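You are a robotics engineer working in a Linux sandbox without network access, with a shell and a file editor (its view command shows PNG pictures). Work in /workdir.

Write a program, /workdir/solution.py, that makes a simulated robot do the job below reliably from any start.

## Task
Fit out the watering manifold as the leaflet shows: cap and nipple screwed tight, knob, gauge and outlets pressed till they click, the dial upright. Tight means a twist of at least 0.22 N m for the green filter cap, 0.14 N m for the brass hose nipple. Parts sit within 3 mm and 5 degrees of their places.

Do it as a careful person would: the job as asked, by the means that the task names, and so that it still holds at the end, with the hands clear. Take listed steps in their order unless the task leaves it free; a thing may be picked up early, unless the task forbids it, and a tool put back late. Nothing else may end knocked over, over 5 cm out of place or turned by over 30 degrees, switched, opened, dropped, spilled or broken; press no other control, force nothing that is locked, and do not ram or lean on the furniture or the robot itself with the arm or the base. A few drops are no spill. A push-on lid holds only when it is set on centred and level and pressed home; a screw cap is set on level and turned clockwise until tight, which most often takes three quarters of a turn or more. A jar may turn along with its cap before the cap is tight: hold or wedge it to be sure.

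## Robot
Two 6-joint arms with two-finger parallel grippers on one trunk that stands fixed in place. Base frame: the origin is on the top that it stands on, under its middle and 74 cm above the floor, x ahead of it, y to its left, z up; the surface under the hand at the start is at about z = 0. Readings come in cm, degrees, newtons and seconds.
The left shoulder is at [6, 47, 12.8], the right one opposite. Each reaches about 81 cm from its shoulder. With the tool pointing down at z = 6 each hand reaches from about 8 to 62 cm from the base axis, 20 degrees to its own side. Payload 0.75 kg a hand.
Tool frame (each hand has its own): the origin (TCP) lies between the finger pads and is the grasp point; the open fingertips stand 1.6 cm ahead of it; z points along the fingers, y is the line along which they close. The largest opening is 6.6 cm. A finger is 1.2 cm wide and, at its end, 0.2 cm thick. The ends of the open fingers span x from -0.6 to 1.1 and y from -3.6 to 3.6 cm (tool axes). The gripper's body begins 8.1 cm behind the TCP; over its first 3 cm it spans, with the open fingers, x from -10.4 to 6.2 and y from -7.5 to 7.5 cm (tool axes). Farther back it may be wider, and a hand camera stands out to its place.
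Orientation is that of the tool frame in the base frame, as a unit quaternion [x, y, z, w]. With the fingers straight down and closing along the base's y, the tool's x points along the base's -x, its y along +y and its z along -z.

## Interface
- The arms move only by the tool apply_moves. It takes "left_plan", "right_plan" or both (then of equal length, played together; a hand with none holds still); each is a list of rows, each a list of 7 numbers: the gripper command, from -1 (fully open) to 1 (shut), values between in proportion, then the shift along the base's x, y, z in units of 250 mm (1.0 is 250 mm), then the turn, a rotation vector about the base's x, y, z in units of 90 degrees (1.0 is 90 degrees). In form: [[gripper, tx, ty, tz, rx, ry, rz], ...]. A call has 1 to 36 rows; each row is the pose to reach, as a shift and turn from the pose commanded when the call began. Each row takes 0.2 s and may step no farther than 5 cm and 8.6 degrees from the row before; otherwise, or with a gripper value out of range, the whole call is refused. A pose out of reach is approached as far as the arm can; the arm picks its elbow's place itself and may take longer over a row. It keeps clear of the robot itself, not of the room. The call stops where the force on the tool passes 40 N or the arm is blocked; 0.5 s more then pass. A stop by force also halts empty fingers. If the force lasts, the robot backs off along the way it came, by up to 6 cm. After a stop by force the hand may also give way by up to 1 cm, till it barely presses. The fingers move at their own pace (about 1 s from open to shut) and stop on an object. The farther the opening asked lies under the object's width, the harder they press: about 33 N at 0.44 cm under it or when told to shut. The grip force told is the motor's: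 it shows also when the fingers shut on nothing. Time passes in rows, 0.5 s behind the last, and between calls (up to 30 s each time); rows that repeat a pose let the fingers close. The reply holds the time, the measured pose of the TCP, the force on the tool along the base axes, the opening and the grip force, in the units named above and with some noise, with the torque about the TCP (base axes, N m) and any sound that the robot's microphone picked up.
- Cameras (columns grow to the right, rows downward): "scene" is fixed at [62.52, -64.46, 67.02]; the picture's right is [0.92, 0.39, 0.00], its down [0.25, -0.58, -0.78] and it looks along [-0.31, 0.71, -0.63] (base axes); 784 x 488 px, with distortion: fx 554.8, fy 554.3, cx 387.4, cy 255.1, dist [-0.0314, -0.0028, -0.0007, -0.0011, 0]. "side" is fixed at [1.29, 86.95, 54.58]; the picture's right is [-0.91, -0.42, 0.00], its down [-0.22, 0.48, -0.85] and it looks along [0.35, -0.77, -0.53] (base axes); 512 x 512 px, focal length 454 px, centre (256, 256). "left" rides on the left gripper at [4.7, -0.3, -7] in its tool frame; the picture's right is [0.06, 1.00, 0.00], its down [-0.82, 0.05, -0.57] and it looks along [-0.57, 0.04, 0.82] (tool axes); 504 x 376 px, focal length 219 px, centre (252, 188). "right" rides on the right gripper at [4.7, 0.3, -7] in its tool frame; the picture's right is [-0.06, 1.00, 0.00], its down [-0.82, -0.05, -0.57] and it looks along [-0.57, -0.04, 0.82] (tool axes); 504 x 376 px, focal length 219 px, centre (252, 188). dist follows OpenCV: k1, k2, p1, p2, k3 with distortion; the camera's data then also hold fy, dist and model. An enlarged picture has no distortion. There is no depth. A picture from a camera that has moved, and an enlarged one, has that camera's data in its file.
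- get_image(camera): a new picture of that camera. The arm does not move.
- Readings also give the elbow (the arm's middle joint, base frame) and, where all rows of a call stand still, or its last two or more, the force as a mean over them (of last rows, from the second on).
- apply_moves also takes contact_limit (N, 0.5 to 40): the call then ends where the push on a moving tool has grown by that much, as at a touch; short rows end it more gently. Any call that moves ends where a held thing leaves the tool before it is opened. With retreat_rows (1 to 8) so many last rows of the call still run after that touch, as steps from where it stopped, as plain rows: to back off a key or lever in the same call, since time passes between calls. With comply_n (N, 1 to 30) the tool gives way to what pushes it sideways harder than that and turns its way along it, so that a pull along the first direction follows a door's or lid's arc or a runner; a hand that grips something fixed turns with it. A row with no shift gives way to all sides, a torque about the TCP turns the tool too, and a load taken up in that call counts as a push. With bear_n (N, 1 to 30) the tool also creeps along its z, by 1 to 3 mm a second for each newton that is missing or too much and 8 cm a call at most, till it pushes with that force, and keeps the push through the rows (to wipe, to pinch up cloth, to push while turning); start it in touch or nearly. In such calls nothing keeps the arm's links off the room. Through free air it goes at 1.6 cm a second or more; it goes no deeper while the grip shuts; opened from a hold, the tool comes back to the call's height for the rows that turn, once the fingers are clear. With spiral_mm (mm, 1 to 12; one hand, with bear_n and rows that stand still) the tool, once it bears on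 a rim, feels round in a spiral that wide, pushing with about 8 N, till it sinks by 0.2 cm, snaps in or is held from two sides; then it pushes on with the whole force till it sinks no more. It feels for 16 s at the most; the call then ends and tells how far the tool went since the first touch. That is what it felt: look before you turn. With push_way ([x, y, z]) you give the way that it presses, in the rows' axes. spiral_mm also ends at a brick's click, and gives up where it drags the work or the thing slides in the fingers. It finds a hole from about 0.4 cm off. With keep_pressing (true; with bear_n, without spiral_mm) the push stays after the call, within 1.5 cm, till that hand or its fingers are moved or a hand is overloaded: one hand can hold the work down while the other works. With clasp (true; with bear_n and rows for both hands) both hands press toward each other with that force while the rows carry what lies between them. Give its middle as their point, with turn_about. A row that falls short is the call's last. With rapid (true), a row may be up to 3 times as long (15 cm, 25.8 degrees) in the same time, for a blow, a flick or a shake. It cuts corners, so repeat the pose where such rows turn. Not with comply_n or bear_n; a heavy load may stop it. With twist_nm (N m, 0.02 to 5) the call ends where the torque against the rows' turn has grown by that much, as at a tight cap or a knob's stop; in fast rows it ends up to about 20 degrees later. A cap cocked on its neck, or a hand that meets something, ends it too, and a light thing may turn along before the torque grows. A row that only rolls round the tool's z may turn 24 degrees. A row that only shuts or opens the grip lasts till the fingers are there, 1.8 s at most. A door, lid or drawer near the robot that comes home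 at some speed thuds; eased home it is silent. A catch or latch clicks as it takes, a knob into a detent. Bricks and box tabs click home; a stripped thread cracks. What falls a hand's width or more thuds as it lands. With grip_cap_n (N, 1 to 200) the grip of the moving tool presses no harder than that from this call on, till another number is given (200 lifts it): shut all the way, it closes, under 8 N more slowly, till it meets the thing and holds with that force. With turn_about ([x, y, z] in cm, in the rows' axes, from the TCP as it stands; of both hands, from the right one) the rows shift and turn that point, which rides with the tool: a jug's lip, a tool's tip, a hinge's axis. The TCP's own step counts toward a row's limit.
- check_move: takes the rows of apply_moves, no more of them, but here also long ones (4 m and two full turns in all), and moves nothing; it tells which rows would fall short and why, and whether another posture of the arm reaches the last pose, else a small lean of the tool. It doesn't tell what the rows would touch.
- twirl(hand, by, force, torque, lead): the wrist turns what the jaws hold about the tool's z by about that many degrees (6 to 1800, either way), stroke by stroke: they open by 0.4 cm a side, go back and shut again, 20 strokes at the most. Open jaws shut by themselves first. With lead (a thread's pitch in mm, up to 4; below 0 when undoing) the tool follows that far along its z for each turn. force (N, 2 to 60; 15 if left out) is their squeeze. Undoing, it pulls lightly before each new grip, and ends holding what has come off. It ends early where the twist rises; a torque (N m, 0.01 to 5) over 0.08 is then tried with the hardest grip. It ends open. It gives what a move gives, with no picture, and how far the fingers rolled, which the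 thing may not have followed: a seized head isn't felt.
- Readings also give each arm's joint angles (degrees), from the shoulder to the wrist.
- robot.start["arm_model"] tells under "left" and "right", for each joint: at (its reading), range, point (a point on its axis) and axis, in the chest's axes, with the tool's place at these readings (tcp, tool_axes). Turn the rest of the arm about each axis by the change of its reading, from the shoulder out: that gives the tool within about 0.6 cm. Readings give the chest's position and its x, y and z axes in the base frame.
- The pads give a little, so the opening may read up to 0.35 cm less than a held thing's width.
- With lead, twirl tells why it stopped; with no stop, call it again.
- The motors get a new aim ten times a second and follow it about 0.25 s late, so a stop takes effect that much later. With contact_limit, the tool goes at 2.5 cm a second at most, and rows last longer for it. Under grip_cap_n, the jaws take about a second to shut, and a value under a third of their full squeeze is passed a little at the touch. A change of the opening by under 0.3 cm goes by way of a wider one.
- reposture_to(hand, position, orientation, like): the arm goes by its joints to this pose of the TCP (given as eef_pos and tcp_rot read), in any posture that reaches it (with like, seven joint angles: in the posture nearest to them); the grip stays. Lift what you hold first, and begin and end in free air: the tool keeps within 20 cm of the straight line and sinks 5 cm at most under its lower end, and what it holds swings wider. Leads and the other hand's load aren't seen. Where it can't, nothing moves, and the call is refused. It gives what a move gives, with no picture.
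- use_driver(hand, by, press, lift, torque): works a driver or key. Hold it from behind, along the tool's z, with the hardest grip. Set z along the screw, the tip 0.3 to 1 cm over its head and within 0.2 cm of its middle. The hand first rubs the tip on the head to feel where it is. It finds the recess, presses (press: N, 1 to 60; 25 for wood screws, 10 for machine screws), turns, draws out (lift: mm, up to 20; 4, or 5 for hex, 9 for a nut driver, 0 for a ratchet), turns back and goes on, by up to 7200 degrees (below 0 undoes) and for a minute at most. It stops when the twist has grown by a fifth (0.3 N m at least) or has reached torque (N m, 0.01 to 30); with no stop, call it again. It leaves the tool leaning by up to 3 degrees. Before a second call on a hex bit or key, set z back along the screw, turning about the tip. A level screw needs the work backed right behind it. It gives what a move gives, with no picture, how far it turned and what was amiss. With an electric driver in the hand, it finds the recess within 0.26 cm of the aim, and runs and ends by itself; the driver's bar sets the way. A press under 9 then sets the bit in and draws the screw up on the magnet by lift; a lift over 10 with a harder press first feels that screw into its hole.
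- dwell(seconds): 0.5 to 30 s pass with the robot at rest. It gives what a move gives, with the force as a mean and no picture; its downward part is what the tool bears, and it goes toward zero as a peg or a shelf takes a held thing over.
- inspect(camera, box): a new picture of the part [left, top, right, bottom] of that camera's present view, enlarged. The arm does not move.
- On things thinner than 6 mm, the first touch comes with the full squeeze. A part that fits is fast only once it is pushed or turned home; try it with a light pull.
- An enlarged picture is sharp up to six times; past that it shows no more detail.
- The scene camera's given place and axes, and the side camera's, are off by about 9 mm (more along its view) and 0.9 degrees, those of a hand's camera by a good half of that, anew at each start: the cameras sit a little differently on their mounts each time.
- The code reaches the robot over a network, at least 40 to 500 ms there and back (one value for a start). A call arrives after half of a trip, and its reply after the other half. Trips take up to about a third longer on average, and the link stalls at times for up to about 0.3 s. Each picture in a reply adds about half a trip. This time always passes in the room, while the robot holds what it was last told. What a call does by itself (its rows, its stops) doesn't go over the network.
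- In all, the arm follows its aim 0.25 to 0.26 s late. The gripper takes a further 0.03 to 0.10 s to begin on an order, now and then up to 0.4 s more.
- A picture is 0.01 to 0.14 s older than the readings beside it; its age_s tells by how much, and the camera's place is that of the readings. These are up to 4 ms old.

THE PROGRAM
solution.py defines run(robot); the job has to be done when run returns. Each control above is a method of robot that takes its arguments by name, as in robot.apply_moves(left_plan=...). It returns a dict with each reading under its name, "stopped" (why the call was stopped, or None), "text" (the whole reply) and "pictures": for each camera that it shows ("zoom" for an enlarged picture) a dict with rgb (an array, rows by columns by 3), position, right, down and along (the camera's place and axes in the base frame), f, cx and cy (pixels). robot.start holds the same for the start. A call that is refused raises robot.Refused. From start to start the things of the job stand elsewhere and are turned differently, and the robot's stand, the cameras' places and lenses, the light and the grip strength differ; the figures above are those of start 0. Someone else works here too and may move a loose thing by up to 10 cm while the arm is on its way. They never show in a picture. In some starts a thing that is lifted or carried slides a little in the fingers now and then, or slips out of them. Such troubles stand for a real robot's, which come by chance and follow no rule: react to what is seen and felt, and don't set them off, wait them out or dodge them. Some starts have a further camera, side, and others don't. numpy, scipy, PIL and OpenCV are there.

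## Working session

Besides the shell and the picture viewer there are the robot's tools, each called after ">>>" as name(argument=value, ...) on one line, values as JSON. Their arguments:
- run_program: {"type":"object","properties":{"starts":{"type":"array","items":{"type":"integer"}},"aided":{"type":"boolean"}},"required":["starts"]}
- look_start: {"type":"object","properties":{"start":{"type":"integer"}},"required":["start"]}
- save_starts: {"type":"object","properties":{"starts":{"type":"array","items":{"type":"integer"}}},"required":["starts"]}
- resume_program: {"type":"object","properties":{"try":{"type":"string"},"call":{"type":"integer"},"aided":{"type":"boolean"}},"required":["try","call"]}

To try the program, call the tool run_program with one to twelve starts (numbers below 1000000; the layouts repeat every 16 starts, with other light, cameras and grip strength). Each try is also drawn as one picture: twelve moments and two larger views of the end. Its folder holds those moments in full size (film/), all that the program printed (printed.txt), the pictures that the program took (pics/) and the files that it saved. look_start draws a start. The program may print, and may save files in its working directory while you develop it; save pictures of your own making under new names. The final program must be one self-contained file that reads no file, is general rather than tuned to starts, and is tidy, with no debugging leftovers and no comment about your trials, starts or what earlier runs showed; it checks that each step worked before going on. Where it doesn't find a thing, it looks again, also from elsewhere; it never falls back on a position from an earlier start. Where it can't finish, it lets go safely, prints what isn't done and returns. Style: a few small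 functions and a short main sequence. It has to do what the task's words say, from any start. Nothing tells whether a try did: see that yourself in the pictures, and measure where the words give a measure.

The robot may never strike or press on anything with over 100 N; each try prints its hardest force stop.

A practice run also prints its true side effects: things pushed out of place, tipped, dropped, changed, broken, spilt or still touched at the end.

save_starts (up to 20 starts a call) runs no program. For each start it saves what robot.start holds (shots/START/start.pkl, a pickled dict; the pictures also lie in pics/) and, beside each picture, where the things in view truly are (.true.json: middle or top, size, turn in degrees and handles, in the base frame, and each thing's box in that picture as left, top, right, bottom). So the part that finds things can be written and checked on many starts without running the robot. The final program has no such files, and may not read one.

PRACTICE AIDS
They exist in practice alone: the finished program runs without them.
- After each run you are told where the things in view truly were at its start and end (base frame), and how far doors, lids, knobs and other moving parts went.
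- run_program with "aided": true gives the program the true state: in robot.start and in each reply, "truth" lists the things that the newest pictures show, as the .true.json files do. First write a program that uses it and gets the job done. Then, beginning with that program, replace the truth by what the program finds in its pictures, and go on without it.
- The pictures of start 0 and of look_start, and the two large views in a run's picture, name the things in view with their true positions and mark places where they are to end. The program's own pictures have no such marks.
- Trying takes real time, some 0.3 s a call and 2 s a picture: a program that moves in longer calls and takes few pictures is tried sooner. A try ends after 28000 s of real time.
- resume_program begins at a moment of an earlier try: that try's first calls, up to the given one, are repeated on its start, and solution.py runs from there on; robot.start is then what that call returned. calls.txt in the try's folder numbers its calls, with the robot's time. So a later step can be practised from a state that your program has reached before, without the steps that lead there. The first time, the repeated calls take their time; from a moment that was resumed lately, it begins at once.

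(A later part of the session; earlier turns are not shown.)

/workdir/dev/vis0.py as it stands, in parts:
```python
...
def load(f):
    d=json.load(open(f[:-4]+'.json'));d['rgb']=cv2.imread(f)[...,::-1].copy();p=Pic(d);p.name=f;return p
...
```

```bash
cd /workdir; cat dev/base0.py dev/vis0.py dev/man.py dev/parts0.py dev/kin0.py dev/fing.py
```

```text
import numpy as np, cv2, pickle, time, os, sys
from scipy.spatial.transform import Rotation as Rot
LOG=[]
def rv(v): return Rot.from_rotvec(v).as_matrix()
def tool(yaw=0,lean=0):
    return rv([0,0,np.radians(yaw)])@rv([0,-np.radians(lean),0])@np.diag([-1.,1,-1])
class Bot:
    def __init__(s,robot):
        s.r=robot; s.last=robot.start; s.g={'left':-1,'right':-1}
    def call(s,name,**k):
        r=getattr(s.r,name)(**k); s.last=r if 'left_eef_pos' in r else s.last
        LOG.append((name,k,{a:b for a,b in r.items() if a!='pictures'},{c:{a:b for a,b in p.items() if a!='rgb'} for c,p in r.get('pictures',{}).items()}))
        return r
    def pose(s,h):
        return np.array(s.last[h+'_eef_pos']),Rot.from_quat(s.last[h+'_tcp_rot']).as_matrix()
    def rel(s,h,d,w=(0,0,0),step=3.,hold=0,n=None,**k):
        d=np.array(d,float);w=np.array(w,float)
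        n=n or max(1,int(np.ceil(max(np.linalg.norm(d)/step,np.degrees(np.linalg.norm(w))/7))))
        rows=[[s.g[h],*(d*i/n/25),*(w*i/n/(np.pi/2))] for i in list(range(1,n+1))+[n]*hold]
        return s.call('apply_moves',**{h+'_plan':[[float(x) for x in r] for r in rows]},**k)
    def go(s,h,p,R,it=1,**k):
        for _ in range(it):
            p0,R0=s.pose(h)
            r=s.rel(h,np.array(p)-p0,Rot.from_matrix(R@R0.T).as_rotvec(),**k)
        return r
    def zoom(s,h,X,z):
        p,R=s.pose(h)
        c=p+R@[4.7,0,-7]; sg=1 if h=='left' else -1
        d=R.T@(np.array(X)-c)
        a=np.array([-0.57,0.04*sg,0.82]);ri=np.array([0.06*sg,1,0]);do=np.array([-0.82,0.05*sg,-0.57])
        u=252+219.4*(d@ri)/(d@a);v=188+219.4*(d@do)/(d@a)
        w,hh=252/z,188/z
        u=np.clip(u,w,504-w);v=np.clip(v,hh,376-hh)
        return s.call('inspect',camera=h,box=[int(u-w),int(v-hh),int(u+w),int(v+hh)])
def save():
    pickle.dump(LOG,open('log.pkl','wb'))
import numpy as np, cv2, json, pickle, glob
from scipy.spatial.transform import Rotation as Rot
def unit(v):
    v=np.asarray(v,float); return v/np.linalg.norm(v,axis=-1,keepdims=True)
def turn(v): return Rot.from_rotvec(v).as_matrix()
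def pose(R=np.eye(3),p=(0,0,0)):
    T=np.eye(4);T[:3,:3]=R;T[:3,3]=p;return T
def put(T,P): return np.asarray(P,float)@T[:3,:3].T+T[:3,3]
inv=np.linalg.inv
class Pic:
    def __init__(s,d):
        s.rgb=d['rgb'];s.f=d['f'];s.c=np.array([d['cx'],d['cy']])
        u,_,vt=np.linalg.svd(np.array([d['right'],d['down'],d['along']]).T)
        s.T=pose(u@vt,d['position'])
        s.tone=cv2.GaussianBlur(np.log(s.rgb.astype(np.float32)+20),(0,0),0.7)
    def px(s,P): return P[...,:2]/np.maximum(P[...,2:],0.5)*s.f+s.c
    def ray(s,uv): 
        uv=(np.asarray(uv,float)-s.c)/s.f
        return np.concatenate([uv,np.ones(uv.shape[:-1]+(1,))],-1)
def load(f):
    d=json.load(open(f[:-4]+'.json'));d['rgb']=cv2.imread(f)[...,::-1].copy();p=Pic(d);p.name=f;return p
class Shape:
    """lathes: (profile [(r,z)...] counter-clockwise, origin, axis); lines: (a,b)"""
    def __init__(s,lathes,lines=(),step=0.2,counts=None):
        seg=[];P=[];T=[];N=[];s.counts=[] 
        def count(n):
            n=counts[len(s.counts)] if counts else n
            s.counts.append(n);return n
        for prof,o,a in lathes:
            prof=np.array(prof,float);o=np.array(o,float);a=unit(a)
            u=unit(np.cross(a,[0.3,0.5,0.1]));v=np.cross(a,u)
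            d=np.diff(prof,axis=0);n=unit(d[:,::-1]*[1,-1])
            for i in range(len(d)): seg.append([*o,*a,*u,*v,*prof[i],*prof[i+1],*n[i]])
            for i,(r,z) in enumerate(prof):
                if r<1e-6: continue
                m=unit(n[max(i-1,0)]+n[min(i,len(n)-1)])
                th=np.linspace(0,2*np.pi,count(max(16,int(2*np.pi*r/step))),endpoint=False)[:,None]
                e=np.cos(th)*u+np.sin(th)*v
                P.append(o+z*a+r*e);T.append(np.cross(a,e));N.append(m[0]*e+m[1]*a)
        for a,b in lines:
            a=np.array(a,float);b=np.array(b,float);k=count(max(2,int(np.linalg.norm(b-a)/step/2)))
            P.append(a+(b-a)*((np.arange(k)+.5)/k)[:,None]);T.append(np.tile(unit(b-a),(k,1)));N.append(np.tile([0,0,1.],(k,1)))
        s.seg=np.array(seg);s.P,s.T,s.N=map(np.vstack,(P,T,N))
        li=[];lt=[]
        for i,g in enumerate(s.seg):
            if 1:
                k=count(max(1,int(np.hypot(g[14]-g[12],g[15]-g[13])/step))*int(g[16]>0.2));li+=[i]*k;lt+=list((np.arange(k)+.5)/max(k,1))
        s.li=np.array(li*2);s.lt=np.array(lt*2);s.ls=np.repeat([1,-1],len(li))
    def hits(s,eye,D):
        g=s.seg;e=eye-g[:,:3]
        ez=(e*g[:,3:6]).sum(1);dz=D@g[:,3:6].T
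        r0,z0,r1,z1,nr,nz=g[:,12:].T
        ee=(e*e).sum(1)-ez**2;ed=D@e.T-dz*ez;dd=(D*D).sum(1)[:,None]-dz**2
        k=nr*r0+nz*(z0-ez);m=-nz*dz
        A=nr**2*dd-m*m;B=nr**2*ed-k*m;C=nr**2*ee-k*k
        flat=np.abs(nr)<1e-3
        with np.errstate(all='ignore'):
            root=np.sqrt(np.where(flat,0,B*B-A*C));best=np.full(len(D),np.inf)
            for sg in (1,-1):
                t=(-B+sg*root)/A
                r=np.sqrt(ee+2*t*ed+t*t*dd);z=ez+t*dz
                w=((r-r0)*(r1-r0)+(z-z0)*(z1-z0))/((r1-r0)**2+(z1-z0)**2)
                ok=(t>0)&(w>=0)&(w<=1)&(np.abs(nr*(r-r0)+nz*(z-z0))<5e-3)
                best=np.minimum(best,np.where(ok,t,np.inf).min(1))
        return best
    def edges(s,eye):
        g=s.seg[s.li];e=eye-g[:,:3];a,u,v=g[:,3:6],g[:,6:9],g[:,9:12]
        r0,z0,r1,z1,nr,nz=g[:,12:].T
        x,y,z=(e*u).sum(1),(e*v).sum(1),(e*a).sum(1)
        c=(nr*r0+nz*(z0-z))/(nr*np.hypot(x,y)+1e-9)
        th=(np.arctan2(y,x)+s.ls*np.arccos(np.clip(c,-1,1)))[:,None]
        w=np.cos(th)*u+np.sin(th)*v
        P=g[:,:3]+(z0+s.lt*(z1-z0))[:,None]*a+(r0+s.lt*(r1-r0))[:,None]*w
        T=(z1-z0)[:,None]*a+(r1-r0)[:,None]*w;N=nr[:,None]*w+nz[:,None]*a
        return np.vstack([s.P,P]),np.vstack([s.T,unit(T)]),np.vstack([s.N,N]),np.r_[np.ones(len(s.P),bool),np.abs(c)<1]
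    def visible(s,pic,M,mask=None):
        eye=inv(M)[:3,3];P,T,N,ok=s.edges(eye)
        Q=put(M,P);uv=pic.px(Q);h,w=pic.rgb.shape[:2]
        ok&=(Q[:,2]>1)&(uv[:,0]>3)&(uv[:,0]<w-4)&(uv[:,1]>3)&(uv[:,1]<h-4)
        i=np.nonzero(ok)[0]
        if mask is not None: i=i[~mask[uv[i,1].astype(int),uv[i,0].astype(int)]]
        i=i[s.hits(eye,P[i]+0.015*N[i]-eye)>1]
        n=unit(pic.px(put(M,P[i]+0.01*T[i]))-uv[i]+1e-12)[:,::-1]*[1,-1]
        return i,P[i],uv[i],n
def sample(img,uv):
    return cv2.remap(img,uv[...,0].astype(np.float32),uv[...,1].astype(np.float32),cv2.INTER_LINEAR,borderMode=cv2.BORDER_REPLICATE)
def search(pic,uv,n,reach):
    k=np.arange(-np.ceil(reach)-2,np.ceil(reach)+2.1,1.0)
    t=n[:,::-1]*[1,-1]
    prof=sum(sample(pic.tone,uv[:,None]+k[:,None]*n[:,None]+j*t[:,None]) for j in (-1.5,0,1.5))/3
    g=np.linalg.norm(prof[:,2:]-prof[:,:-2],axis=2)/2;k=k[1:-1]
    a,b,c=g[:,:-2],g[:,1:-1],g[:,2:]
    peak=(b>a)&(b>=c)&(b>0.02)
    off=k[1:-1]+np.where(peak,0.5*(a-c)/np.minimum(a-2*b+c,-1e-9),0)
    sc=np.where(peak,np.minimum(b,0.15)*np.exp(-0.5*(off/reach*1.5)**2),0)
    j=sc.argmax(1);r=np.arange(len(j))
    return off[r,j],np.where(peak[r,j],np.minimum(b[r,j],0.15)/0.15,0)
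def fit(pic,shape,M,reaches=(8,5,3,2,1.5),mask=None,sig=(0.2,0.2,0.2,3,3,3)):
    M0=M.copy()
    for reach in reaches:
        i,P,uv,n=shape.visible(pic,M,mask)
        off,w=search(pic,uv,n,reach);goal=uv+off[:,None]*n
        for _ in range(4):
            Q=put(M,P);res=((goal-pic.px(Q))*n).sum(1)
            g=np.c_[n,-(n*Q[:,:2]).sum(1)/Q[:,2]]*(pic.f/Q[:,2:])
            J=np.c_[np.cross(Q-M[:3,3],g),g]
            ww=w/(1+(res/(reach/3))**2)**2/(reach/3)**2
            pr=np.r_[Rot.from_matrix(M0[:3,:3]@M[:3,:3].T).as_rotvec(),M0[:3,3]-M[:3,3]];L=np.diag(1/np.array(sig)**2)
            d=np.linalg.solve(J.T@(J*ww[:,None])+L,J.T@(ww*res)+L@pr)
            M=pose(turn(d[:3])@M[:3,:3],M[:3,3]+d[3:])
    return M,float(((np.abs(res)<0.8)&(w>0)).mean())
def coarse(pic,shape,M,reach,rolls=(0,),scales=(1,),mask=None,stride=2):
    i,P,uv,n=shape.visible(pic,M,mask);k=max(1,len(i)//400);uv=uv[::k];n=n[::k]
    t=cv2.GaussianBlur(pic.tone,(0,0),stride*0.6)
    gx=cv2.Sobel(t,-1,1,0)/8;gy=cv2.Sobel(t,-1,0,1)/8
    maps=[]
    for a in np.arange(8)*np.pi/8:
        al=np.linalg.norm(gx*np.cos(a)+gy*np.sin(a),axis=2);ac=np.linalg.norm(-gx*np.sin(a)+gy*np.cos(a),axis=2)
        maps.append(np.pad(np.clip(al-ac,0,0.06),reach+200))
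    b=np.round(np.arctan2(n[:,1],n[:,0])/(np.pi/8)).astype(int)%8;c=uv.mean(0);best=(-1,)
    for ro in rolls:
        for sc in scales:
            R=turn([0,0,np.radians(ro)])[:2,:2];q=np.round((uv-c)@R.T*sc+c).astype(int)+200
            S=sum(maps[bb][y:y+2*reach+1:stride,x:x+2*reach+1:stride] for (x,y),bb in zip(q,b))
            y,x=np.unravel_index(S.argmax(),S.shape)
            if S.max()>best[0]: best=(S.max(),ro,sc,np.array([x,y])*stride-reach)
    _,ro,sc,d=best
    uv=pic.px(put(M,P));R=turn([0,0,np.radians(ro)])[:2,:2];goal=(uv-c)@R.T*sc+c+d
    M0=M
    for _ in range(5):
        Q=put(M,P);res=(goal-pic.px(Q)).T.ravel();Js=[]
        for nn in np.eye(2):
            g=np.c_[np.tile(nn,(len(Q),1)),-(Q[:,:2]@nn)/Q[:,2]]*(pic.f/Q[:,2:]);Js.append(np.c_[np.cross(Q,g),g])
        J=np.vstack(Js)/np.sqrt(len(Q));res/=np.sqrt(len(Q));D=M0@inv(M);L=np.diag(1/np.array([.03,.03,.03,.5,.5,.5])**2)
        d=np.linalg.solve(J.T@J+L,J.T@res+L@np.r_[Rot.from_matrix(D[:3,:3]).as_rotvec(),D[:3,3]]);M=pose(turn(d[:3]),d[3:])@M
    return M
def draw(pic,items,z=2):
    im=cv2.resize(pic.rgb[...,::-1],None,fx=z,fy=z,interpolation=cv2.INTER_CUBIC)
    for shape,M in items:
        for u in shape.visible(pic,M)[2]: cv2.circle(im,tuple(np.round(((u+.5)*z-.5)*16).astype(int)),12,(0,255,255),-1,cv2.LINE_AA,4)
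    return im
from vis0 import *
PAR={'px': 5.587, 'py0': -19.598, 'py1': 20.171, 'yn': 17.855, 'yk': 12.736, 'yf': 6.8, 'yg': 0.656, 'yo': -4.048, 'pitch': 4.3, 'row': 3.073, 'zp': 2.697, 'rp': 1.086, 'rp2': 0.992, 'rs': 0.997, 'zs': 5.436, 'rh': 0.41, 'rc': 0.57, 'dc':0.15,'rr':0.92,'zr':4.8, 'rf': 2.444, 'zf': 5.211, 'rfn': 1.637, 'zfn': 7.09, 'rfb': 1.316, 'rk': 1.496, 'zk': 4.678, 'zks': 5.496, 'rn': 1.499, 'zn': 4.74, 'rnn': 0.873, 'znn': 5.985, 'rnb': 0.589, 'ye0': -18.108, 'ye1': -2.3, 'yc': -3.4,'rp3':1.0}
def manifold(q,counts=None,step=0.25):
    g=type('g',(),q);Z=(0,0,1);L=[]
    def mouth(z): return [(g.rs,z),(g.rc,z),(g.rh,z-g.dc),(g.rh,z-1.2)]
    sock=[(g.rr,g.zp),(g.rs,g.zr)]+mouth(g.zs)
    for x in (-g.row,g.row):
        for k in range(4): L.append((sock,(x,g.yo-k*g.pitch,0),Z))
        L.append(([(0,g.ye0),(g.rp2,g.ye0),(g.rp2,g.ye1),(0,g.ye1)],(x,0,g.zp),(0,1,0)))
    L.append((sock,(0,g.yg,0),Z))
    L.append(([(g.rk,0.8),(g.rk,g.zk),(g.rs,g.zk)]+mouth(g.zks),(0,g.yk,0),Z))
    L.append(([(g.rf,0.8),(g.rf,g.zf),(g.rfn,g.zf),(g.rfn,g.zfn),(g.rfb,g.zfn),(g.rfb,4),(0,4)],(0,g.yf,0),Z))
    L.append(([(g.rn,0.8),(g.rn,g.zn),(g.rnn,g.zn),(g.rnn,g.znn),(g.rnb,g.znn),(g.rnb,4),(0,4)],(0,g.yn,0),Z))
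    L.append(([(g.rp,g.yc),(g.rp,g.yn)],(0,0,g.zp),(0,1,0)))
    L.append(([(g.rp3,-g.row),(g.rp3,g.row)],(0,g.yc,g.zp),(1,0,0)))
    c=[(-g.px,g.py0,.8),(g.px,g.py0,.8),(g.px,g.py1,.8),(-g.px,g.py1,.8)]
    return Shape(L,[(c[i],c[(i+1)%4]) for i in range(4)],step,counts)
from ba import *
from mont import mont
D={
'dripper':(dict(rs=.38,z1=1.1,rb=.95,z2=2.95,r3=.7,z3=3.15,rn=.22,z4=3.6,r4=.33,r5=.2,c=.12,rb2=.95),lambda g:[(0,0),(g.rs,0),(g.rs,g.z1),(g.rb-g.c,g.z1),(g.rb,g.z1+g.c),(g.rb,g.z2),(g.r3,g.z3),(g.rn,g.z3+.05),(g.rn,g.z4),(g.r4,g.z4),(g.r5,4.1),(0,4.1)],['rb']),
'plug':(dict(rs=.38,z1=1.2,rb=.8,z2=2.9,r3=.7),lambda g:[(0,0),(g.rs,0),(g.rs,g.z1),(g.rb,g.z1),(g.rb,g.z2),(g.r3,3.0),(0,3.0)],['rb']),
'mister':(dict(z1=1.2,rb=.75,z2=1.8,rm=.6,z3=5.0,rh=.8,z4=6.3,r5=.6,z5=6.5,rt=.4,z6=6.9,r7=.2),lambda g:[(0,0),(.38,0),(.38,g.z1),(g.rb,g.z1),(g.rb,g.z2),(g.rm,g.z2+.1),(g.rm,g.z3-.1),(g.rh,g.z3),(g.rh,g.z4),(g.r5,g.z5),(g.rt,g.z5),(g.rt,g.z6),(g.r7,7.1),(0,7.1)],['z1']),
'knob':(dict(rs=.36,z1=1.1,rh=.75,z2=1.6,rb=1.42,z3=3.1,r4=1.25),lambda g:[(0,0),(g.rs,0),(g.rs,g.z1),(g.rh,g.z1),(g.rh,g.z2),(g.rb,g.z2),(g.rb,g.z3),(g.r4,3.3),(0,3.3)],[]),
'gauge':(dict(z2=2.0,rb=2.0,z3=3.7,r4=1.85,rd=1.75),lambda g:[(0,0),(.38,0),(.38,1.2),(.6,1.2),(.6,g.z2),(g.rb,g.z2),(g.rb,g.z3),(g.r4,3.9),(g.rd,3.9),(0,3.9)],['rb']),
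'nipple':(dict(ri=1.05,rb=1.42,z1=1.8,r2=1.1,z2=2.1,rn=.6,z3=3.6,r3=.66,rt=.55,rh=.4),lambda g:[(0,1.6),(g.ri,1.6),(g.ri,0),(g.rb,0),(g.rb,g.z1),(g.r2,g.z2),(g.rn,g.z2),(g.r3,g.z3),(g.rt,4.2),(g.rh,4.2),(g.rh,2.5)],[]),
'cap':(dict(ri=1.8,rb=2.3,z1=3.8,r2=2.15),lambda g:[(0,3.6),(g.ri,3.6),(g.ri,0),(g.rb,0),(g.rb,g.z1),(g.r2,4),(0,4)],[]),
'screen':(dict(ri=.95,rb=1.2,h=5.8),lambda g:[(g.ri,0),(g.rb,0),(g.rb,g.h),(g.ri,g.h),(g.ri,0)],['h']),
'ring':(dict(ri=1.7,rb=2.3,h=.5,c=.08),lambda g:[(g.ri,g.c),(g.ri+g.c,0),(g.rb-g.c,0),(g.rb,g.c),(g.rb,g.h-g.c),(g.rb-g.c,g.h),(g.ri+g.c,g.h),(g.ri,g.h-g.c),(g.ri,g.c)],['rb']),
}
def maker(k): return lambda par,counts=None:Shape([(D[k][1](type('g',(),par)),(0,0,0),(0,0,1))],(),0.1,counts)
V={'gauge':[(0,49,22.3,39.6),(0,53,22.3,39.6),(2,32,44.9,13.7),(2,37,44.9,13.7),(13,30,18.8,37.7)],
'knob':[(0,59,25.1,47.2),(0,64,25.1,47.2),(2,22,58.8,43.9),(2,26,58.8,43.9),(10,21,16.3,15.1),(10,26,16.3,15.1)],
'screen':[(0,70,55.2,41.6),(0,74,55.2,41.6),(13,35,22.3,16),(13,40,22.3,16)],
'nipple':[(0,80,45.3,30.2),(0,85,45.3,30.2),(13,40,28.6,12.2)],
'cap':[(0,91,49.6,22.1),(0,95,49.6,22.1),(2,43,21.2,18.5),(2,48,21.2,18.5)],
'ring':[(0,101,46.7,6.3),(0,106,46.7,6.3),(2,54,31.3,54.3)],
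'dripper':[(0,124,17.1,-5.9),(0,128,17.1,-5.9),(2,65,24,-13),(2,70,24,-13)],
'plug':[(2,76,24.6,-7.2),(2,81,24.6,-7.2),(2,70,24.6,-7.2)],
'mister':[(0,135,37.2,-25.4,.6),(0,139,37.2,-25.4,.6),(0,139,42.6,-20,.6)]}
if __name__=='__main__':
    ims=[]
    for k in D:
        par=D[k][0];mk=maker(k);S=mk(par);views=[]
        for st,n,*c in V[k]:
            p=load(f'../runs/006_start{st}/pics/{n:03d}_zoom.png');M=inv(p.T)@pose(p=(c+[0])[:3])
            M=coarse(p,S,M,70 if k!='mister' else 40,scales=(.88,.92,.96,1,1.04,1.08,1.12))
            M,q=fit(p,S,M,(10,8,6,4),sig=(.03,.03,.001,3,3,3));views.append([p,M])
        free=[a for a in par if a not in D[k][2]]
        par,tot=bundle(mk,par,free,views,[5,4,4,3,3,2,2,2,1.5,1.5,1,1],verbose=False)
        print(k,[(round(float(r),2),round(float(z),2)) for r,z in D[k][1](type('g',(),par))],tot.round(2))
        for p,M in views[:4] if k in('knob',) else views[:3]:
            im=draw(p,[(mk(par),M)]);c=(p.px(put(M,[0,0,D[k][1](type('g',(),par))[-3][1]/2]))*2).astype(int);c=np.clip(c,200,[808,552]);ims.append(im[c[1]-200:c[1]+200,c[0]-160:c[0]+160])
    cv2.imwrite('../tmp/a.png',mont(ims,7,.9))
from vis0 import *
JO=[0,1,3,4,5,6]
class Kin:
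    def __init__(s,m,chest):
        s.at=np.radians(m['at'])[JO];s.ax=unit(np.array(m['axis'])[JO]);s.pt=np.array(m['point'])[JO]+chest
        u,_,vt=np.linalg.svd(np.array(m['tool_axes']).T);s.T0=pose(u@vt,np.array(m['tcp'])+chest)
    def fk(s,q):
        T=np.eye(4);A=[];P=[]
        for a,p,d in zip(s.ax,s.pt,q-s.at):
            A.append(T[:3,:3]@a);P.append(put(T,p));R=turn(a*d);T=T@pose(R,p-R@p)
        T=T@s.T0;A=np.array(A)
        return T,np.c_[A,np.cross(A,T[:3,3]-P)].T
    def ik(s,G,q):
        for _ in range(20):
            T,J=s.fk(q);e=np.r_[Rot.from_matrix(G[:3,:3]@T[:3,:3].T).as_rotvec(),G[:3,3]-T[:3,3]]
            q=q+np.linalg.solve(J,e)
            if np.abs(e).max()<1e-6: break
        return q
def rd(r,h): return pose(Rot.from_quat(r[h+'_tcp_rot']).as_matrix(),r[h+'_eef_pos'])
from kin0 import *
from mont import mont
from scipy.optimize import least_squares
np.set_printoptions(precision=3,suppress=True,linewidth=200)
X={}
for h in('left','right'):
    Xs=[]
    for i in range(16):
        s=pickle.load(open(f'../shots/{i}/start.pkl','rb'));Xs.append(inv(rd(s,h))@Pic(s['pictures'][h]).T)
    m=np.mean(Xs,0);u,_,vt=np.linalg.svd(m[:3,:3]);X[h]=pose(u@vt,m[:3,3]);print(h,X[h],np.std(Xs,0).max(),np.degrees(Rot.from_matrix(X[h][:3,:3]).as_rotvec()))
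# par: xa,za,dy2,xc,dyc,xb,zb,xd,dyd,dya
par=np.array([0.3,1.6,.12,1.0,2.4,-.6,1.6,-1.2,0.1,0.])
def lines(p,w):
    xa,za,dy2,xc,dyc,xb,zb,xd,dyd,dya=p;L=[]
    for s in(-1,1):
        f=lambda x,y,z:np.array([x,s*(w/2+y),z])
        A,A2,C,B,D=f(xa,dya,za),f(xa,dy2,za),f(xc,dyc,-3.2),f(xb,dya,zb),f(xd,dyd,-5)
        L+=[(A2,C),(A,B),(B,D)]
    return L
dummy=[([(0,0),(.01,0),(.01,.01)],(0,0,-100),(0,0,1))]
def shape(p,w): return Shape(dummy,lines(p,w),0.03)
views=[]
for i in range(16):
    s=pickle.load(open(f'../shots/{i}/start.pkl','rb'))
    for h in('left','right'): views.append([Pic(s['pictures'][h]),s[h+'_width'],h,(i,h)])
fs=sorted(glob.glob('../runs/006_start0/pics/*.png'))[4:28]
for k,f in enumerate(fs):
    h='left' if k<12 else 'right';w=[6.6,4.99,3.28,1.99,.99,0][(k%12)//2]
    if w>0: views.append([load(f),w,h,(0,h)])
cams={}
for p,w,h,key in views:
    if key not in cams:
        S=shape(par,w);M=coarse(p,S,inv(X[h]),36,scales=(.88,.94,1,1.06,1.12));M,q=fit(p,S,M,(10,8,6),sig=(.01,.01,.01,.5,.5,.5));cams[key]=M
keys=list(cams)
def camM(x,key): return inv(X[key[1]]@pose(turn(x[:3]),x[3:]))
xs=[]
for k in keys:
    D=inv(X[k[1]])@inv(cams[k]);xs.append(np.r_[Rot.from_matrix(D[:3,:3]).as_rotvec(),D[:3,3]])
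x=np.r_[par,np.ravel(xs)];n=len(par)
for reach in(10,6,4,2,1.5):
    obs=[]
    for p,w,h,key in views:
        M=camM(x[n+6*keys.index(key):][:6],key);o=[]
        for a,b in lines(x[:n],w):
            P=a+(b-a)*np.linspace(.1,.9,12)[:,None];uv=p.px(put(M,P));nn=np.tile(unit(uv[-1]-uv[0])[::-1]*[1,-1],(12,1))
            off,wt=search(p,uv,nn,reach*(p.f/219)**.7);ok=(wt>.5)&(uv>4).all(1)&(uv<[500,372]).all(1);o.append((uv+off[:,None]*nn)[ok])
        obs.append(o)
    def res(x):
        R=[];Ms={k:camM(x[n+6*i:][:6],k) for i,k in enumerate(keys)}
        for (p,w,h,key),o in zip(views,obs):
            U=p.px(put(Ms[key],np.array(lines(x[:n],w))))
            for (a,b),u in zip(U,o): R.append((u-a)@(unit(b-a)[::-1]*[1,-1]))
        return np.r_[np.concatenate(R),(x[n:].reshape(-1,6)/[.006,.006,.006,.3,.3,.3]).ravel()*.4,(x[:n]-par)*.3]
    r=least_squares(res,x,loss='soft_l1',f_scale=.5,max_nfev=6,x_scale=np.r_[np.ones(n)*.1,np.tile([.01]*3+[.1]*3,len(keys))]);x=r.x
    print(reach,np.median(np.abs(r.fun)),x[:n])
c=x[n:].reshape(-1,6)*[57.3,57.3,57.3,1,1,1];print(c.mean(0),c.std(0),np.abs(c).max(0));print(c[:6])
pickle.dump((X,x[:n],{k:camM(x[n+6*i:][:6],k) for i,k in enumerate(keys)}),open('../tmp/fing.pkl','wb'))
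cv2.imwrite('../tmp/a.png',mont([draw(p,[(shape(x[:n],w),camM(x[n+6*keys.index(key):][:6],key))],1) for p,w,h,key in [views[i] for i in (2,3,9,30,33,39)]],3))
```

View /workdir/start0/pics/000_scene.png

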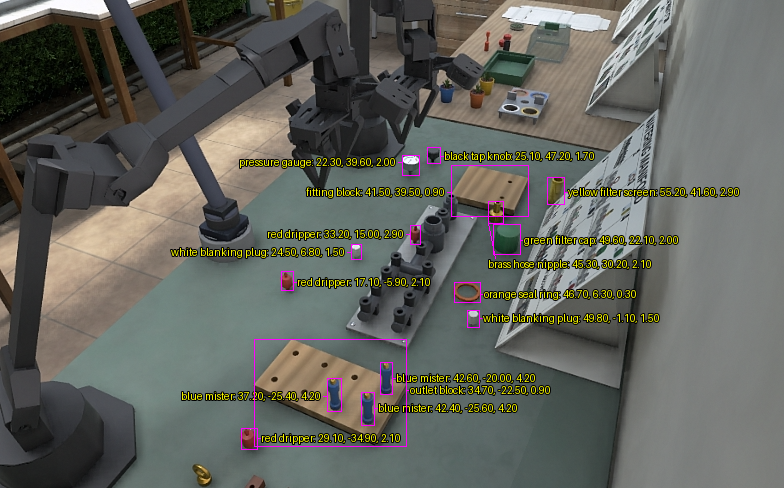

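View /workdir/tmp/a.png

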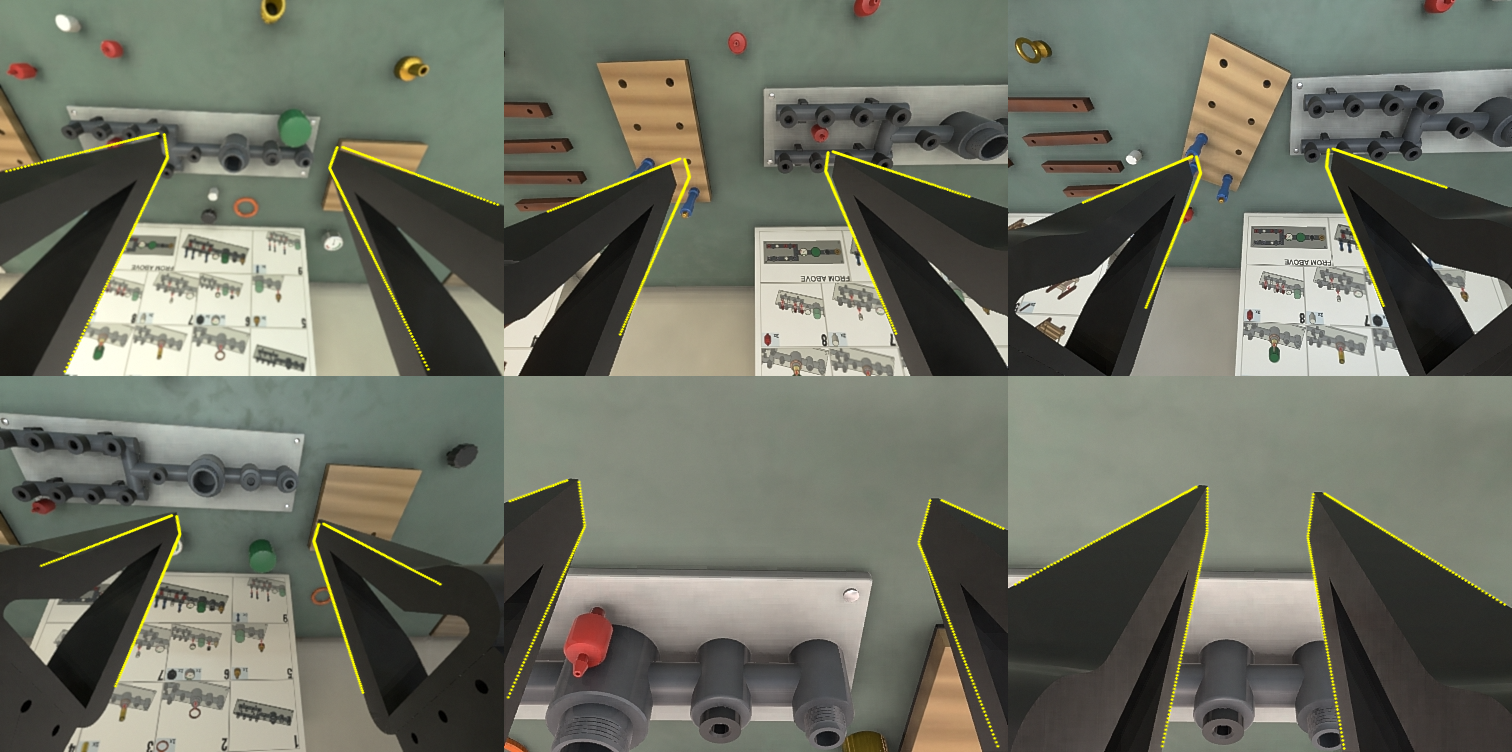

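```bash
cd /workdir; python3 - <<'E'
import pickle,json
s=pickle.load(open('shots/0/start.pkl','rb'))
print(s['text']); print(s['arm_model'])
print(open('shots/0/pics/000_scene.true.json').read()[:1500])
E
ls shots/0/pics; ls runs/005_start0/pics | head -80; cat dev/mont.py dev/ba.py
```

```text
time_s: 0.0
left_eef_pos: [30.78, 17.28, 23.94]
left_tcp_rot: [0.002, 1.0, 0.005, -0.005]
left_force: [1.0, -0.1, 0.1]
left_moment: [-0.01, -0.01, 0.0]
left_width: 6.6
left_finger_force: 0.2
left_joint angles: [50.1, 6.0, 0.0, 80.4, 0.0, 94.5, 49.9]
left_elbow: [11.84, 40.05, 41.83]
right_eef_pos: [28.15, -6.38, 27.56]
right_tcp_rot: [-0.003, 1.0, -0.008, -0.005]
right_force: [0.5, -0.7, 0.5]
right_moment: [-0.03, 0.0, -0.02]
right_width: 6.63
right_finger_force: 0.0
right_joint angles: [61.4, 25.9, 0.0, 44.0, 0.0, 111.2, 61.1]
right_elbow: [14.87, -30.66, 37.29]
chest position: [0.0, 0.01, 12.8]
chest axes: [[1.0, 0.0004, 0.0], [-0.0004, 1.0, 0.0], [0.0, 0.0, 1.0]]
{'left': {'at': [50.14, 5.98, 0.0, 80.41, 0.04, 94.46, 49.9], 'range': [[-175.0, 175.0], [-104.0, 70.0], [0.0, 0.0], [2.0, 178.0], [-175.0, 175.0], [-105.0, 126.0], [-175.0, 175.0]], 'point': [[6.0, 47.0, -4.8], [6.0, 47.0, 0.0], [6.0, 47.0, 0.0], [11.8, 40.05, 29.22], [24.59, 24.73, 30.48], [30.99, 17.07, 31.11], [30.89, 17.19, 20.63]], 'axis': [[0.0, 0.0, -1.0], [0.7676, 0.6409, 0.0], [0.0, 0.0, 0.0], [0.7676, 0.6409, 0.0], [-0.6397, 0.7661, -0.0629], [0.7676, 0.6409, -0.0007], [0.0101, -0.011, 0.9999]], 'slides': [False, False, False, False, False, False, False], 'tcp': [30.8, 17.29, 11.14], 'tool_axes': [[-1.0, 0.0034, 0.0093], [0.0035, 0.9999, 0.011], [-0.0093, 0.011, -0.9999]]}, 'right': {'at': [61.4, 25.9, 0.0, 43.96, 0.04, 111.23, 61.1], 'range': [[-175.0, 175.0], [-104.0, 70.0], [0.0, 0.0], [2.0, 178.0], [-175.0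, 175.0], [-105.0, 126.0], [-175.0, 175.0]], 'point': [[6.0, -47.0, -4.8], [6.0, -47.0, 0.0], [6.0, -47.0, 0.0], [14.84, -30.79, 24.39], [23.83, -14.31, 31.28], [28.32, -6.06, 34.72], [28.22, -6.24, 24.25]], 'axis': [[0.0, 0.0, 1.0], [-0.878, 0.4787, 0.0], [0.0, 0.0, 0.0], [-0.878, 0.4787, 0.0], [0.4495, 0.8243, 0.3443], [-0.8781, 0.4786, 0.0006], [-0.0096, -0.0164, -0.9998]], 'slides': [False, False, False, False, False, False, False], 'tcp': [28.14, -6.39, 14.75], 'tool_axes': [[-1.0, -0.0046, 0.0089], [-0.0048, 0.9999, -0.0164], [-0.0088, -0.0164, -0.9998]]}}
{"time_s": 0.0, "things": [{"name": "yellow filter screen", "centre": [55.2, 41.6, 2.9], "size": [2.4, 2.4, 5.8], "yaw": 117.0, "tilt": 0, "foot_top_z": [0.0, 5.8], "box": [547, 177, 564, 204]}, {"name": "orange seal ring", "centre": [46.7, 6.3, 0.3], "size": [4.6, 4.6, 0.5], "yaw": -47.0, "tilt": 0, "foot_top_z": [0.0, 0.5], "box": [454, 282, 480, 302]}, {"name": "green filter cap", "centre": [49.6, 22.1, 2.0], "size": [4.7, 4.7, 4.0], "yaw": -143.0, "tilt": 0, "foot_top_z": [0.0, 4.0], "box": [493, 224, 520, 254]}, {"name": "brass hose nipple", "centre": [45.3, 30.2, 2.1], "size": [2.9, 2.9, 4.2], "yaw": -180.0, "tilt": 0, "foot_top_z": [0.0, 4.2], "box": [488, 201, 503, 223]}, {"name": "black tap knob", "centre": [25.1, 47.2, 1.7], "size": [3.0, 3.0, 3.3], "yaw": -12.0, "tilt": 0, "foot_top_z": [0.0, 3.3], "box": [427, 147, 440, 163]}, {"name": "pressure gauge", "centre": [22.3, 39.6, 2.0], "size": [4.0, 4.0, 3.9], "yaw": 48.0, "tilt": 0, "foot_top_z": [0.0, 3.9], "box": [402, 155, 419, 175]}, {"name": "white blanking plug", "centre": [24.5, 6.8, 1.5], "size": [1.6, 1.6, 3.0], "yaw": 36.0, "tilt": 0, "foot_top_z": [0.0, 3.0], "box": [351, 244, 361, 259]}, {"name": "white blanking plug", "centre": [49.8, -1.1,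 1.5], "size": [1.6, 1.6, 3.0], "yaw": -78.0, "tilt": 0, "foot_top_z": [0.0, 3.0], "box": [467, 310, 479, 327]}, {"name": "red dripper", "centre": [33.2, 15.0, 2.9], "size": [1.9, 1.9, 4.1], "yaw": -123.0, "tilt": 0, "foot_top_z": [0.8, 4.9], "box": [410, 225, 420, 244
000_left.json
000_left.png
000_left.true.json
000_right.json
000_right.png
000_right.true.json
000_scene.json
000_scene.png
000_scene.true.json
000_side.json
000_side.png
000_side.true.json
000_left.json
000_left.png
000_right.json
000_right.png
000_scene.json
000_scene.png
000_side.json
000_side.png
003_left.json
003_left.png
004_zoom.json
004_zoom.png
007_left.json
007_left.png
008_zoom.json
008_zoom.png
010_left.json
010_left.png
011_zoom.json
011_zoom.png
013_left.json
013_left.png
014_zoom.json
014_zoom.png
017_left.json
017_left.png
018_zoom.json
018_zoom.png
020_left.json
020_left.png
021_zoom.json
021_zoom.png
023_left.json
023_left.png
024_zoom.json
024_zoom.png
027_left.json
027_left.png
028_zoom.json
028_zoom.png
030_left.json
030_left.png
031_zoom.json
031_zoom.png
033_left.json
033_left.png
035_zoom.json
035_zoom.png
037_left.json
037_left.png
038_zoom.json
038_zoom.png
import cv2,numpy as np,glob,sys
def mont(ims,cols=3,scale=1,labels=None):
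    h=max(i.shape[0] for i in ims);w=max(i.shape[1] for i in ims)
    out=np.zeros((h*((len(ims)+cols-1)//cols),w*cols,3),np.uint8)
    for k,i in enumerate(ims):
        y,x=h*(k//cols),w*(k%cols)
        out[y:y+i.shape[0],x:x+i.shape[1]]=i
        if labels: cv2.putText(out,labels[k],(x+4,y+14),0,0.45,(0,255,255),1,cv2.LINE_AA)
    return cv2.resize(out,None,fx=scale,fy=scale,interpolation=cv2.INTER_AREA if scale<1 else cv2.INTER_CUBIC)
if __name__=='__main__':
    cols=int(sys.argv[1]);scale=float(sys.argv[2]);fs=sys.argv[3:]
    cv2.imwrite('/workdir/tmp/a.png',mont([cv2.imread(f) for f in fs],cols,scale,[f.split('/')[-1][:-4] for f in fs]))
from vis0 import *
def bundle(make,par,free,views,reaches,prior=0.3,masks=None,verbose=True,posesig=None):
    """views: list of [pic,M]"""
    par=dict(par);p0=dict(par)
    for reach in reaches:
        S=make(par);Sd=[make({**par,k:par[k]+1e-3},S.counts) for k in free]
        H=np.zeros((len(free),)*2);b=np.zeros(len(free));keep=[];tot=[]
        for vi,(pic,M) in enumerate(views):
            rr=reach*(pic.f/219)**0.6
            i,P,uv,n=S.visible(pic,M,masks[vi] if masks else None);eye=inv(M)[:3,3]
            if len(i)<10: keep.append(None);continue
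            off,w=search(pic,uv,n,rr)
            Q=put(M,P);g=np.c_[n,-(n*Q[:,:2]).sum(1)/Q[:,2]]*(pic.f/Q[:,2:])
            J=np.c_[np.cross(Q-M[:3,3],g),g]
            K=np.array([(((s.edges(eye)[0][i]-P)@M[:3,:3].T)*g).sum(1)/1e-3 if len(s.li)==len(S.li) else np.zeros(len(i)) for s in Sd]).T
            ww=w/(1+(off/(rr/2.5))**2)**2
            A=J.T@(J*ww[:,None])+np.diag([30,30,30,.1,.1,.1]);B=J.T@(K*ww[:,None]);a=J.T@(ww*off)
            Ai=inv(A);H+=K.T@(K*ww[:,None])-B.T@Ai@B;b+=K.T@(ww*off)-B.T@Ai@a;keep.append((Ai,B,a));tot.append(((abs(off)<0.6)&(w>0)).mean())
        H+=np.eye(len(free))/prior**2;b+=np.array([p0[k]-par[k] for k in free])/prior**2
        d=np.linalg.solve(H,b)
        for k,x in zip(free,d): par[k]+=x
        for v,kp in zip(views,keep):
            if kp is None: continue
            e=kp[0]@(kp[2]-kp[1]@d);M=v[1];v[1]=pose(turn(e[:3])@M[:3,:3],M[:3,3]+e[3:])
        if verbose: print(reach,round(np.mean(tot),3),round(np.abs(d).max(),3),flush=True)
    return par,np.array(tot)
```

```bash
cd /workdir/dev; cat t1.py t2.py t3.py e1.py; ls ../tmp; python3 - <<'E'
import pickle
from vis0 import *
d=pickle.load(open('../tmp/ba2.pkl','rb'));print(type(d),len(d));
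for x in d: print(type(x), len(x) if hasattr(x,'__len__') else '')
print(d[1][:2])
L=pickle.load(open('../runs/005_start0/log.pkl','rb'));print(len(L));print(L[2][0],L[2][1].keys(),L[2][2].keys(),L[2][3])
print(L[1][2]['text'])
E
```

```text
from man import *
from ba import *
S=manifold(PAR);views=[]
_,vs=pickle.load(open('../tmp/ba1.pkl','rb'))
rng=np.random.default_rng(0)
for f,M0 in vs:
    p=load(f)
    if 'left' in f:
        best=(None,0)
        for k in range(6):
            c=p.T[:3,3];M1=M0 if k==0 else M0@pose(turn(rng.normal(0,.03,3)),rng.normal(0,.1,3))
            if k: M1=coarse(p,S,M1,20,rolls=(-1.5,0,1.5),scales=(.97,1,1.03))
            r=fit(p,S,M1,(10,10,8,6,4,3,2,1.5))
            if r[1]>best[1]: best=r
            if best[1]>0.58: break
        M,q=best
        print(f[-22:],round(q,2),k,(p.T@M)[:3,3].round(2),np.degrees(Rot.from_matrix((p.T@M)[:3,:3]).as_rotvec()).round(1))
    if q>0.42: views.append([p,M.copy()])
free=[k for k in PAR if k not in('pitch','yf','zr')]
par,tot=bundle(manifold,PAR,free,views,[4,4,3,3,3,2,2,2,1.5,1.5,1.2,1.2,1.2])
print({k:round(float(v),3) for k,v in par.items()},tot.round(2))
pickle.dump((par,[(v[0].name,v[1]) for v in views]),open('../tmp/ba2.pkl','wb'))
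from man import *
from mont import mont
par,vs=pickle.load(open('../tmp/ba1.pkl','rb'))
S=manifold(par)
cv2.imwrite('../tmp/a.png',mont([draw(load(vs[i][0]),[(S,vs[i][1])]) for i in (4,20,22,28)],2,0.9))
from kin0 import *
import sys
np.set_printoptions(precision=2,suppress=True,linewidth=200)
for run,h in (('005_start0','left'),('005_start1','left'),('006_start2','left')):
    L=pickle.load(open(f'../runs/{run}/log.pkl','rb'));s=L[0][2]
    K=Kin(s['arm_model'][h],np.array([0,0,12.8]));C=rd(s,h);q0=K.at
    print(run)
    for name,k,r,_ in L[1:]:
        if name=='apply_moves' and h+'_plan' in k:
            row=np.array(k[h+'_plan'][-1]);C=pose(turn(row[4:]*np.pi/2)@C[:3,:3],C[:3,3]+row[1:4]*25)
            qr=np.radians(r[h+'_joint angles'])[JO];q=K.ik(rd(r,h),qr);c=K.ik(C,q)
            print('e',np.degrees(c-q),'dq',np.degrees(q-q0).round(0),'q',np.degrees(q).round(0),'chk',np.abs(np.degrees(q-qr)).max().round(2),(C-rd(r,h))[:3,3],r[h+'_force'],r['stopped'] or '');q0=q
def run(robot):
    b=Bot(robot); h='left'
    LOG.append(('start',{},{a:v for a,v in robot.start.items() if a!='pictures'},{}))
    t=time.time(); print(t)
    lf={30.78:14,26.08:5,33.64:16}[robot.start['left_eef_pos'][0]]
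    b.go('right',[28,-25,24],tool(0,0))
    for p,y,l in (([33,4,14],0,0),([36,10,14],0,0),([38,-2,14],0,0),([36,-11,14],0,0),([36,-4,14],-90,0),([36,6,14],-90,0),([36,-4,14],-45,0),([36,4,14],45,0),([34,4,13],0,25),([32,-8,13],0,25),([36,-10,12],-60,25)):
        p=np.array(p)+[0,lf,0]
        b.go(h,p,tool(y,l))
        b.call('get_image',camera=h)
        b.zoom(h,[37,p[1],5],2.5)
    print(time.time()-t)
    save()
a.png
b.png
ba1.pkl
ba2.pkl
fing.pkl
scenes0.png
scenes1.png
scenes2.png
scenes3.png
<class 'tuple'> 2
<class 'dict'> 37
<class 'list'> 69
[('../runs/005_start0/pics/000_left.png', array([[-2.51163826e-02,  9.99389958e-01,  2.42668488e-02,
        -9.55633353e+00],
       [ 8.15228952e-01,  6.42651417e-03,  5.79103148e-01,
        -8.78004270e+00],
       [ 5.78593919e-01,  3.43280140e-02, -8.14893039e-01,
         3.26476010e+01],
       [ 0.00000000e+00,  0.00000000e+00,  0.00000000e+00,
         1.00000000e+00]])), ('../runs/005_start0/pics/003_left.png', array([[-2.79060429e-02,  9.99585769e-01,  7.03874091e-03,
        -9.85705008e+00],
       [ 8.08896158e-01,  1.84443294e-02,  5.87662158e-01,
        -5.57458720e+00],
       [ 5.87288905e-01,  2.20929359e-02, -8.09075796e-01,
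         2.34643240e+01],
       [ 0.00000000e+00,  0.00000000e+00,  0.00000000e+00,
         1.00000000e+00]]))]
35
apply_moves dict_keys(['left_plan']) dict_keys(['stopped', 'text', 'time_s', 'left_eef_pos', 'left_tcp_rot', 'left_force', 'left_moment', 'left_width', 'left_finger_force', 'left_joint angles', 'left_elbow', 'right_eef_pos', 'right_tcp_rot', 'right_force', 'right_moment', 'right_width', 'right_finger_force', 'right_joint angles', 'right_elbow', "left joints allow a turn about the tool's z of", 'chest position', 'chest axes']) {}
time_s: 2.0
left_eef_pos: [30.8, 17.29, 23.92]
left_tcp_rot: [0.002, 1.0, 0.006, -0.005]
left_force: [2.1, -2.7, 2.0]
left_moment: [0.11, 0.21, -0.02]
left_width: 6.6
left_finger_force: 0.1
left_joint angles: [50.1, 6.0, 0.0, 80.4, 0.0, 94.4, 49.9]
left_elbow: [11.84, 40.05, 41.83]
right_eef_pos: [28.1, -24.82, 24.33]
right_tcp_rot: [0.001, 1.0, -0.001, -0.002]
right_force: [5.8, 4.5, 3.3]
right_moment: [-0.08, 0.12, -0.02]
right_width: 6.63
right_finger_force: 0.2
right_joint angles: [45.0, -8.6, 0.0, 96.8, 0.2, 92.0, 45.1]
right_elbow: [6.94, -46.13, 43.57]
right joints allow a turn about the tool's z of: [130.0, -220.0]
chest position: [0.0, 0.01, 12.8]
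chest axes: [[1.0, 0.0, 0.0], [0.0, 1.0, 0.0], [0.0, 0.0, 1.0]]
```

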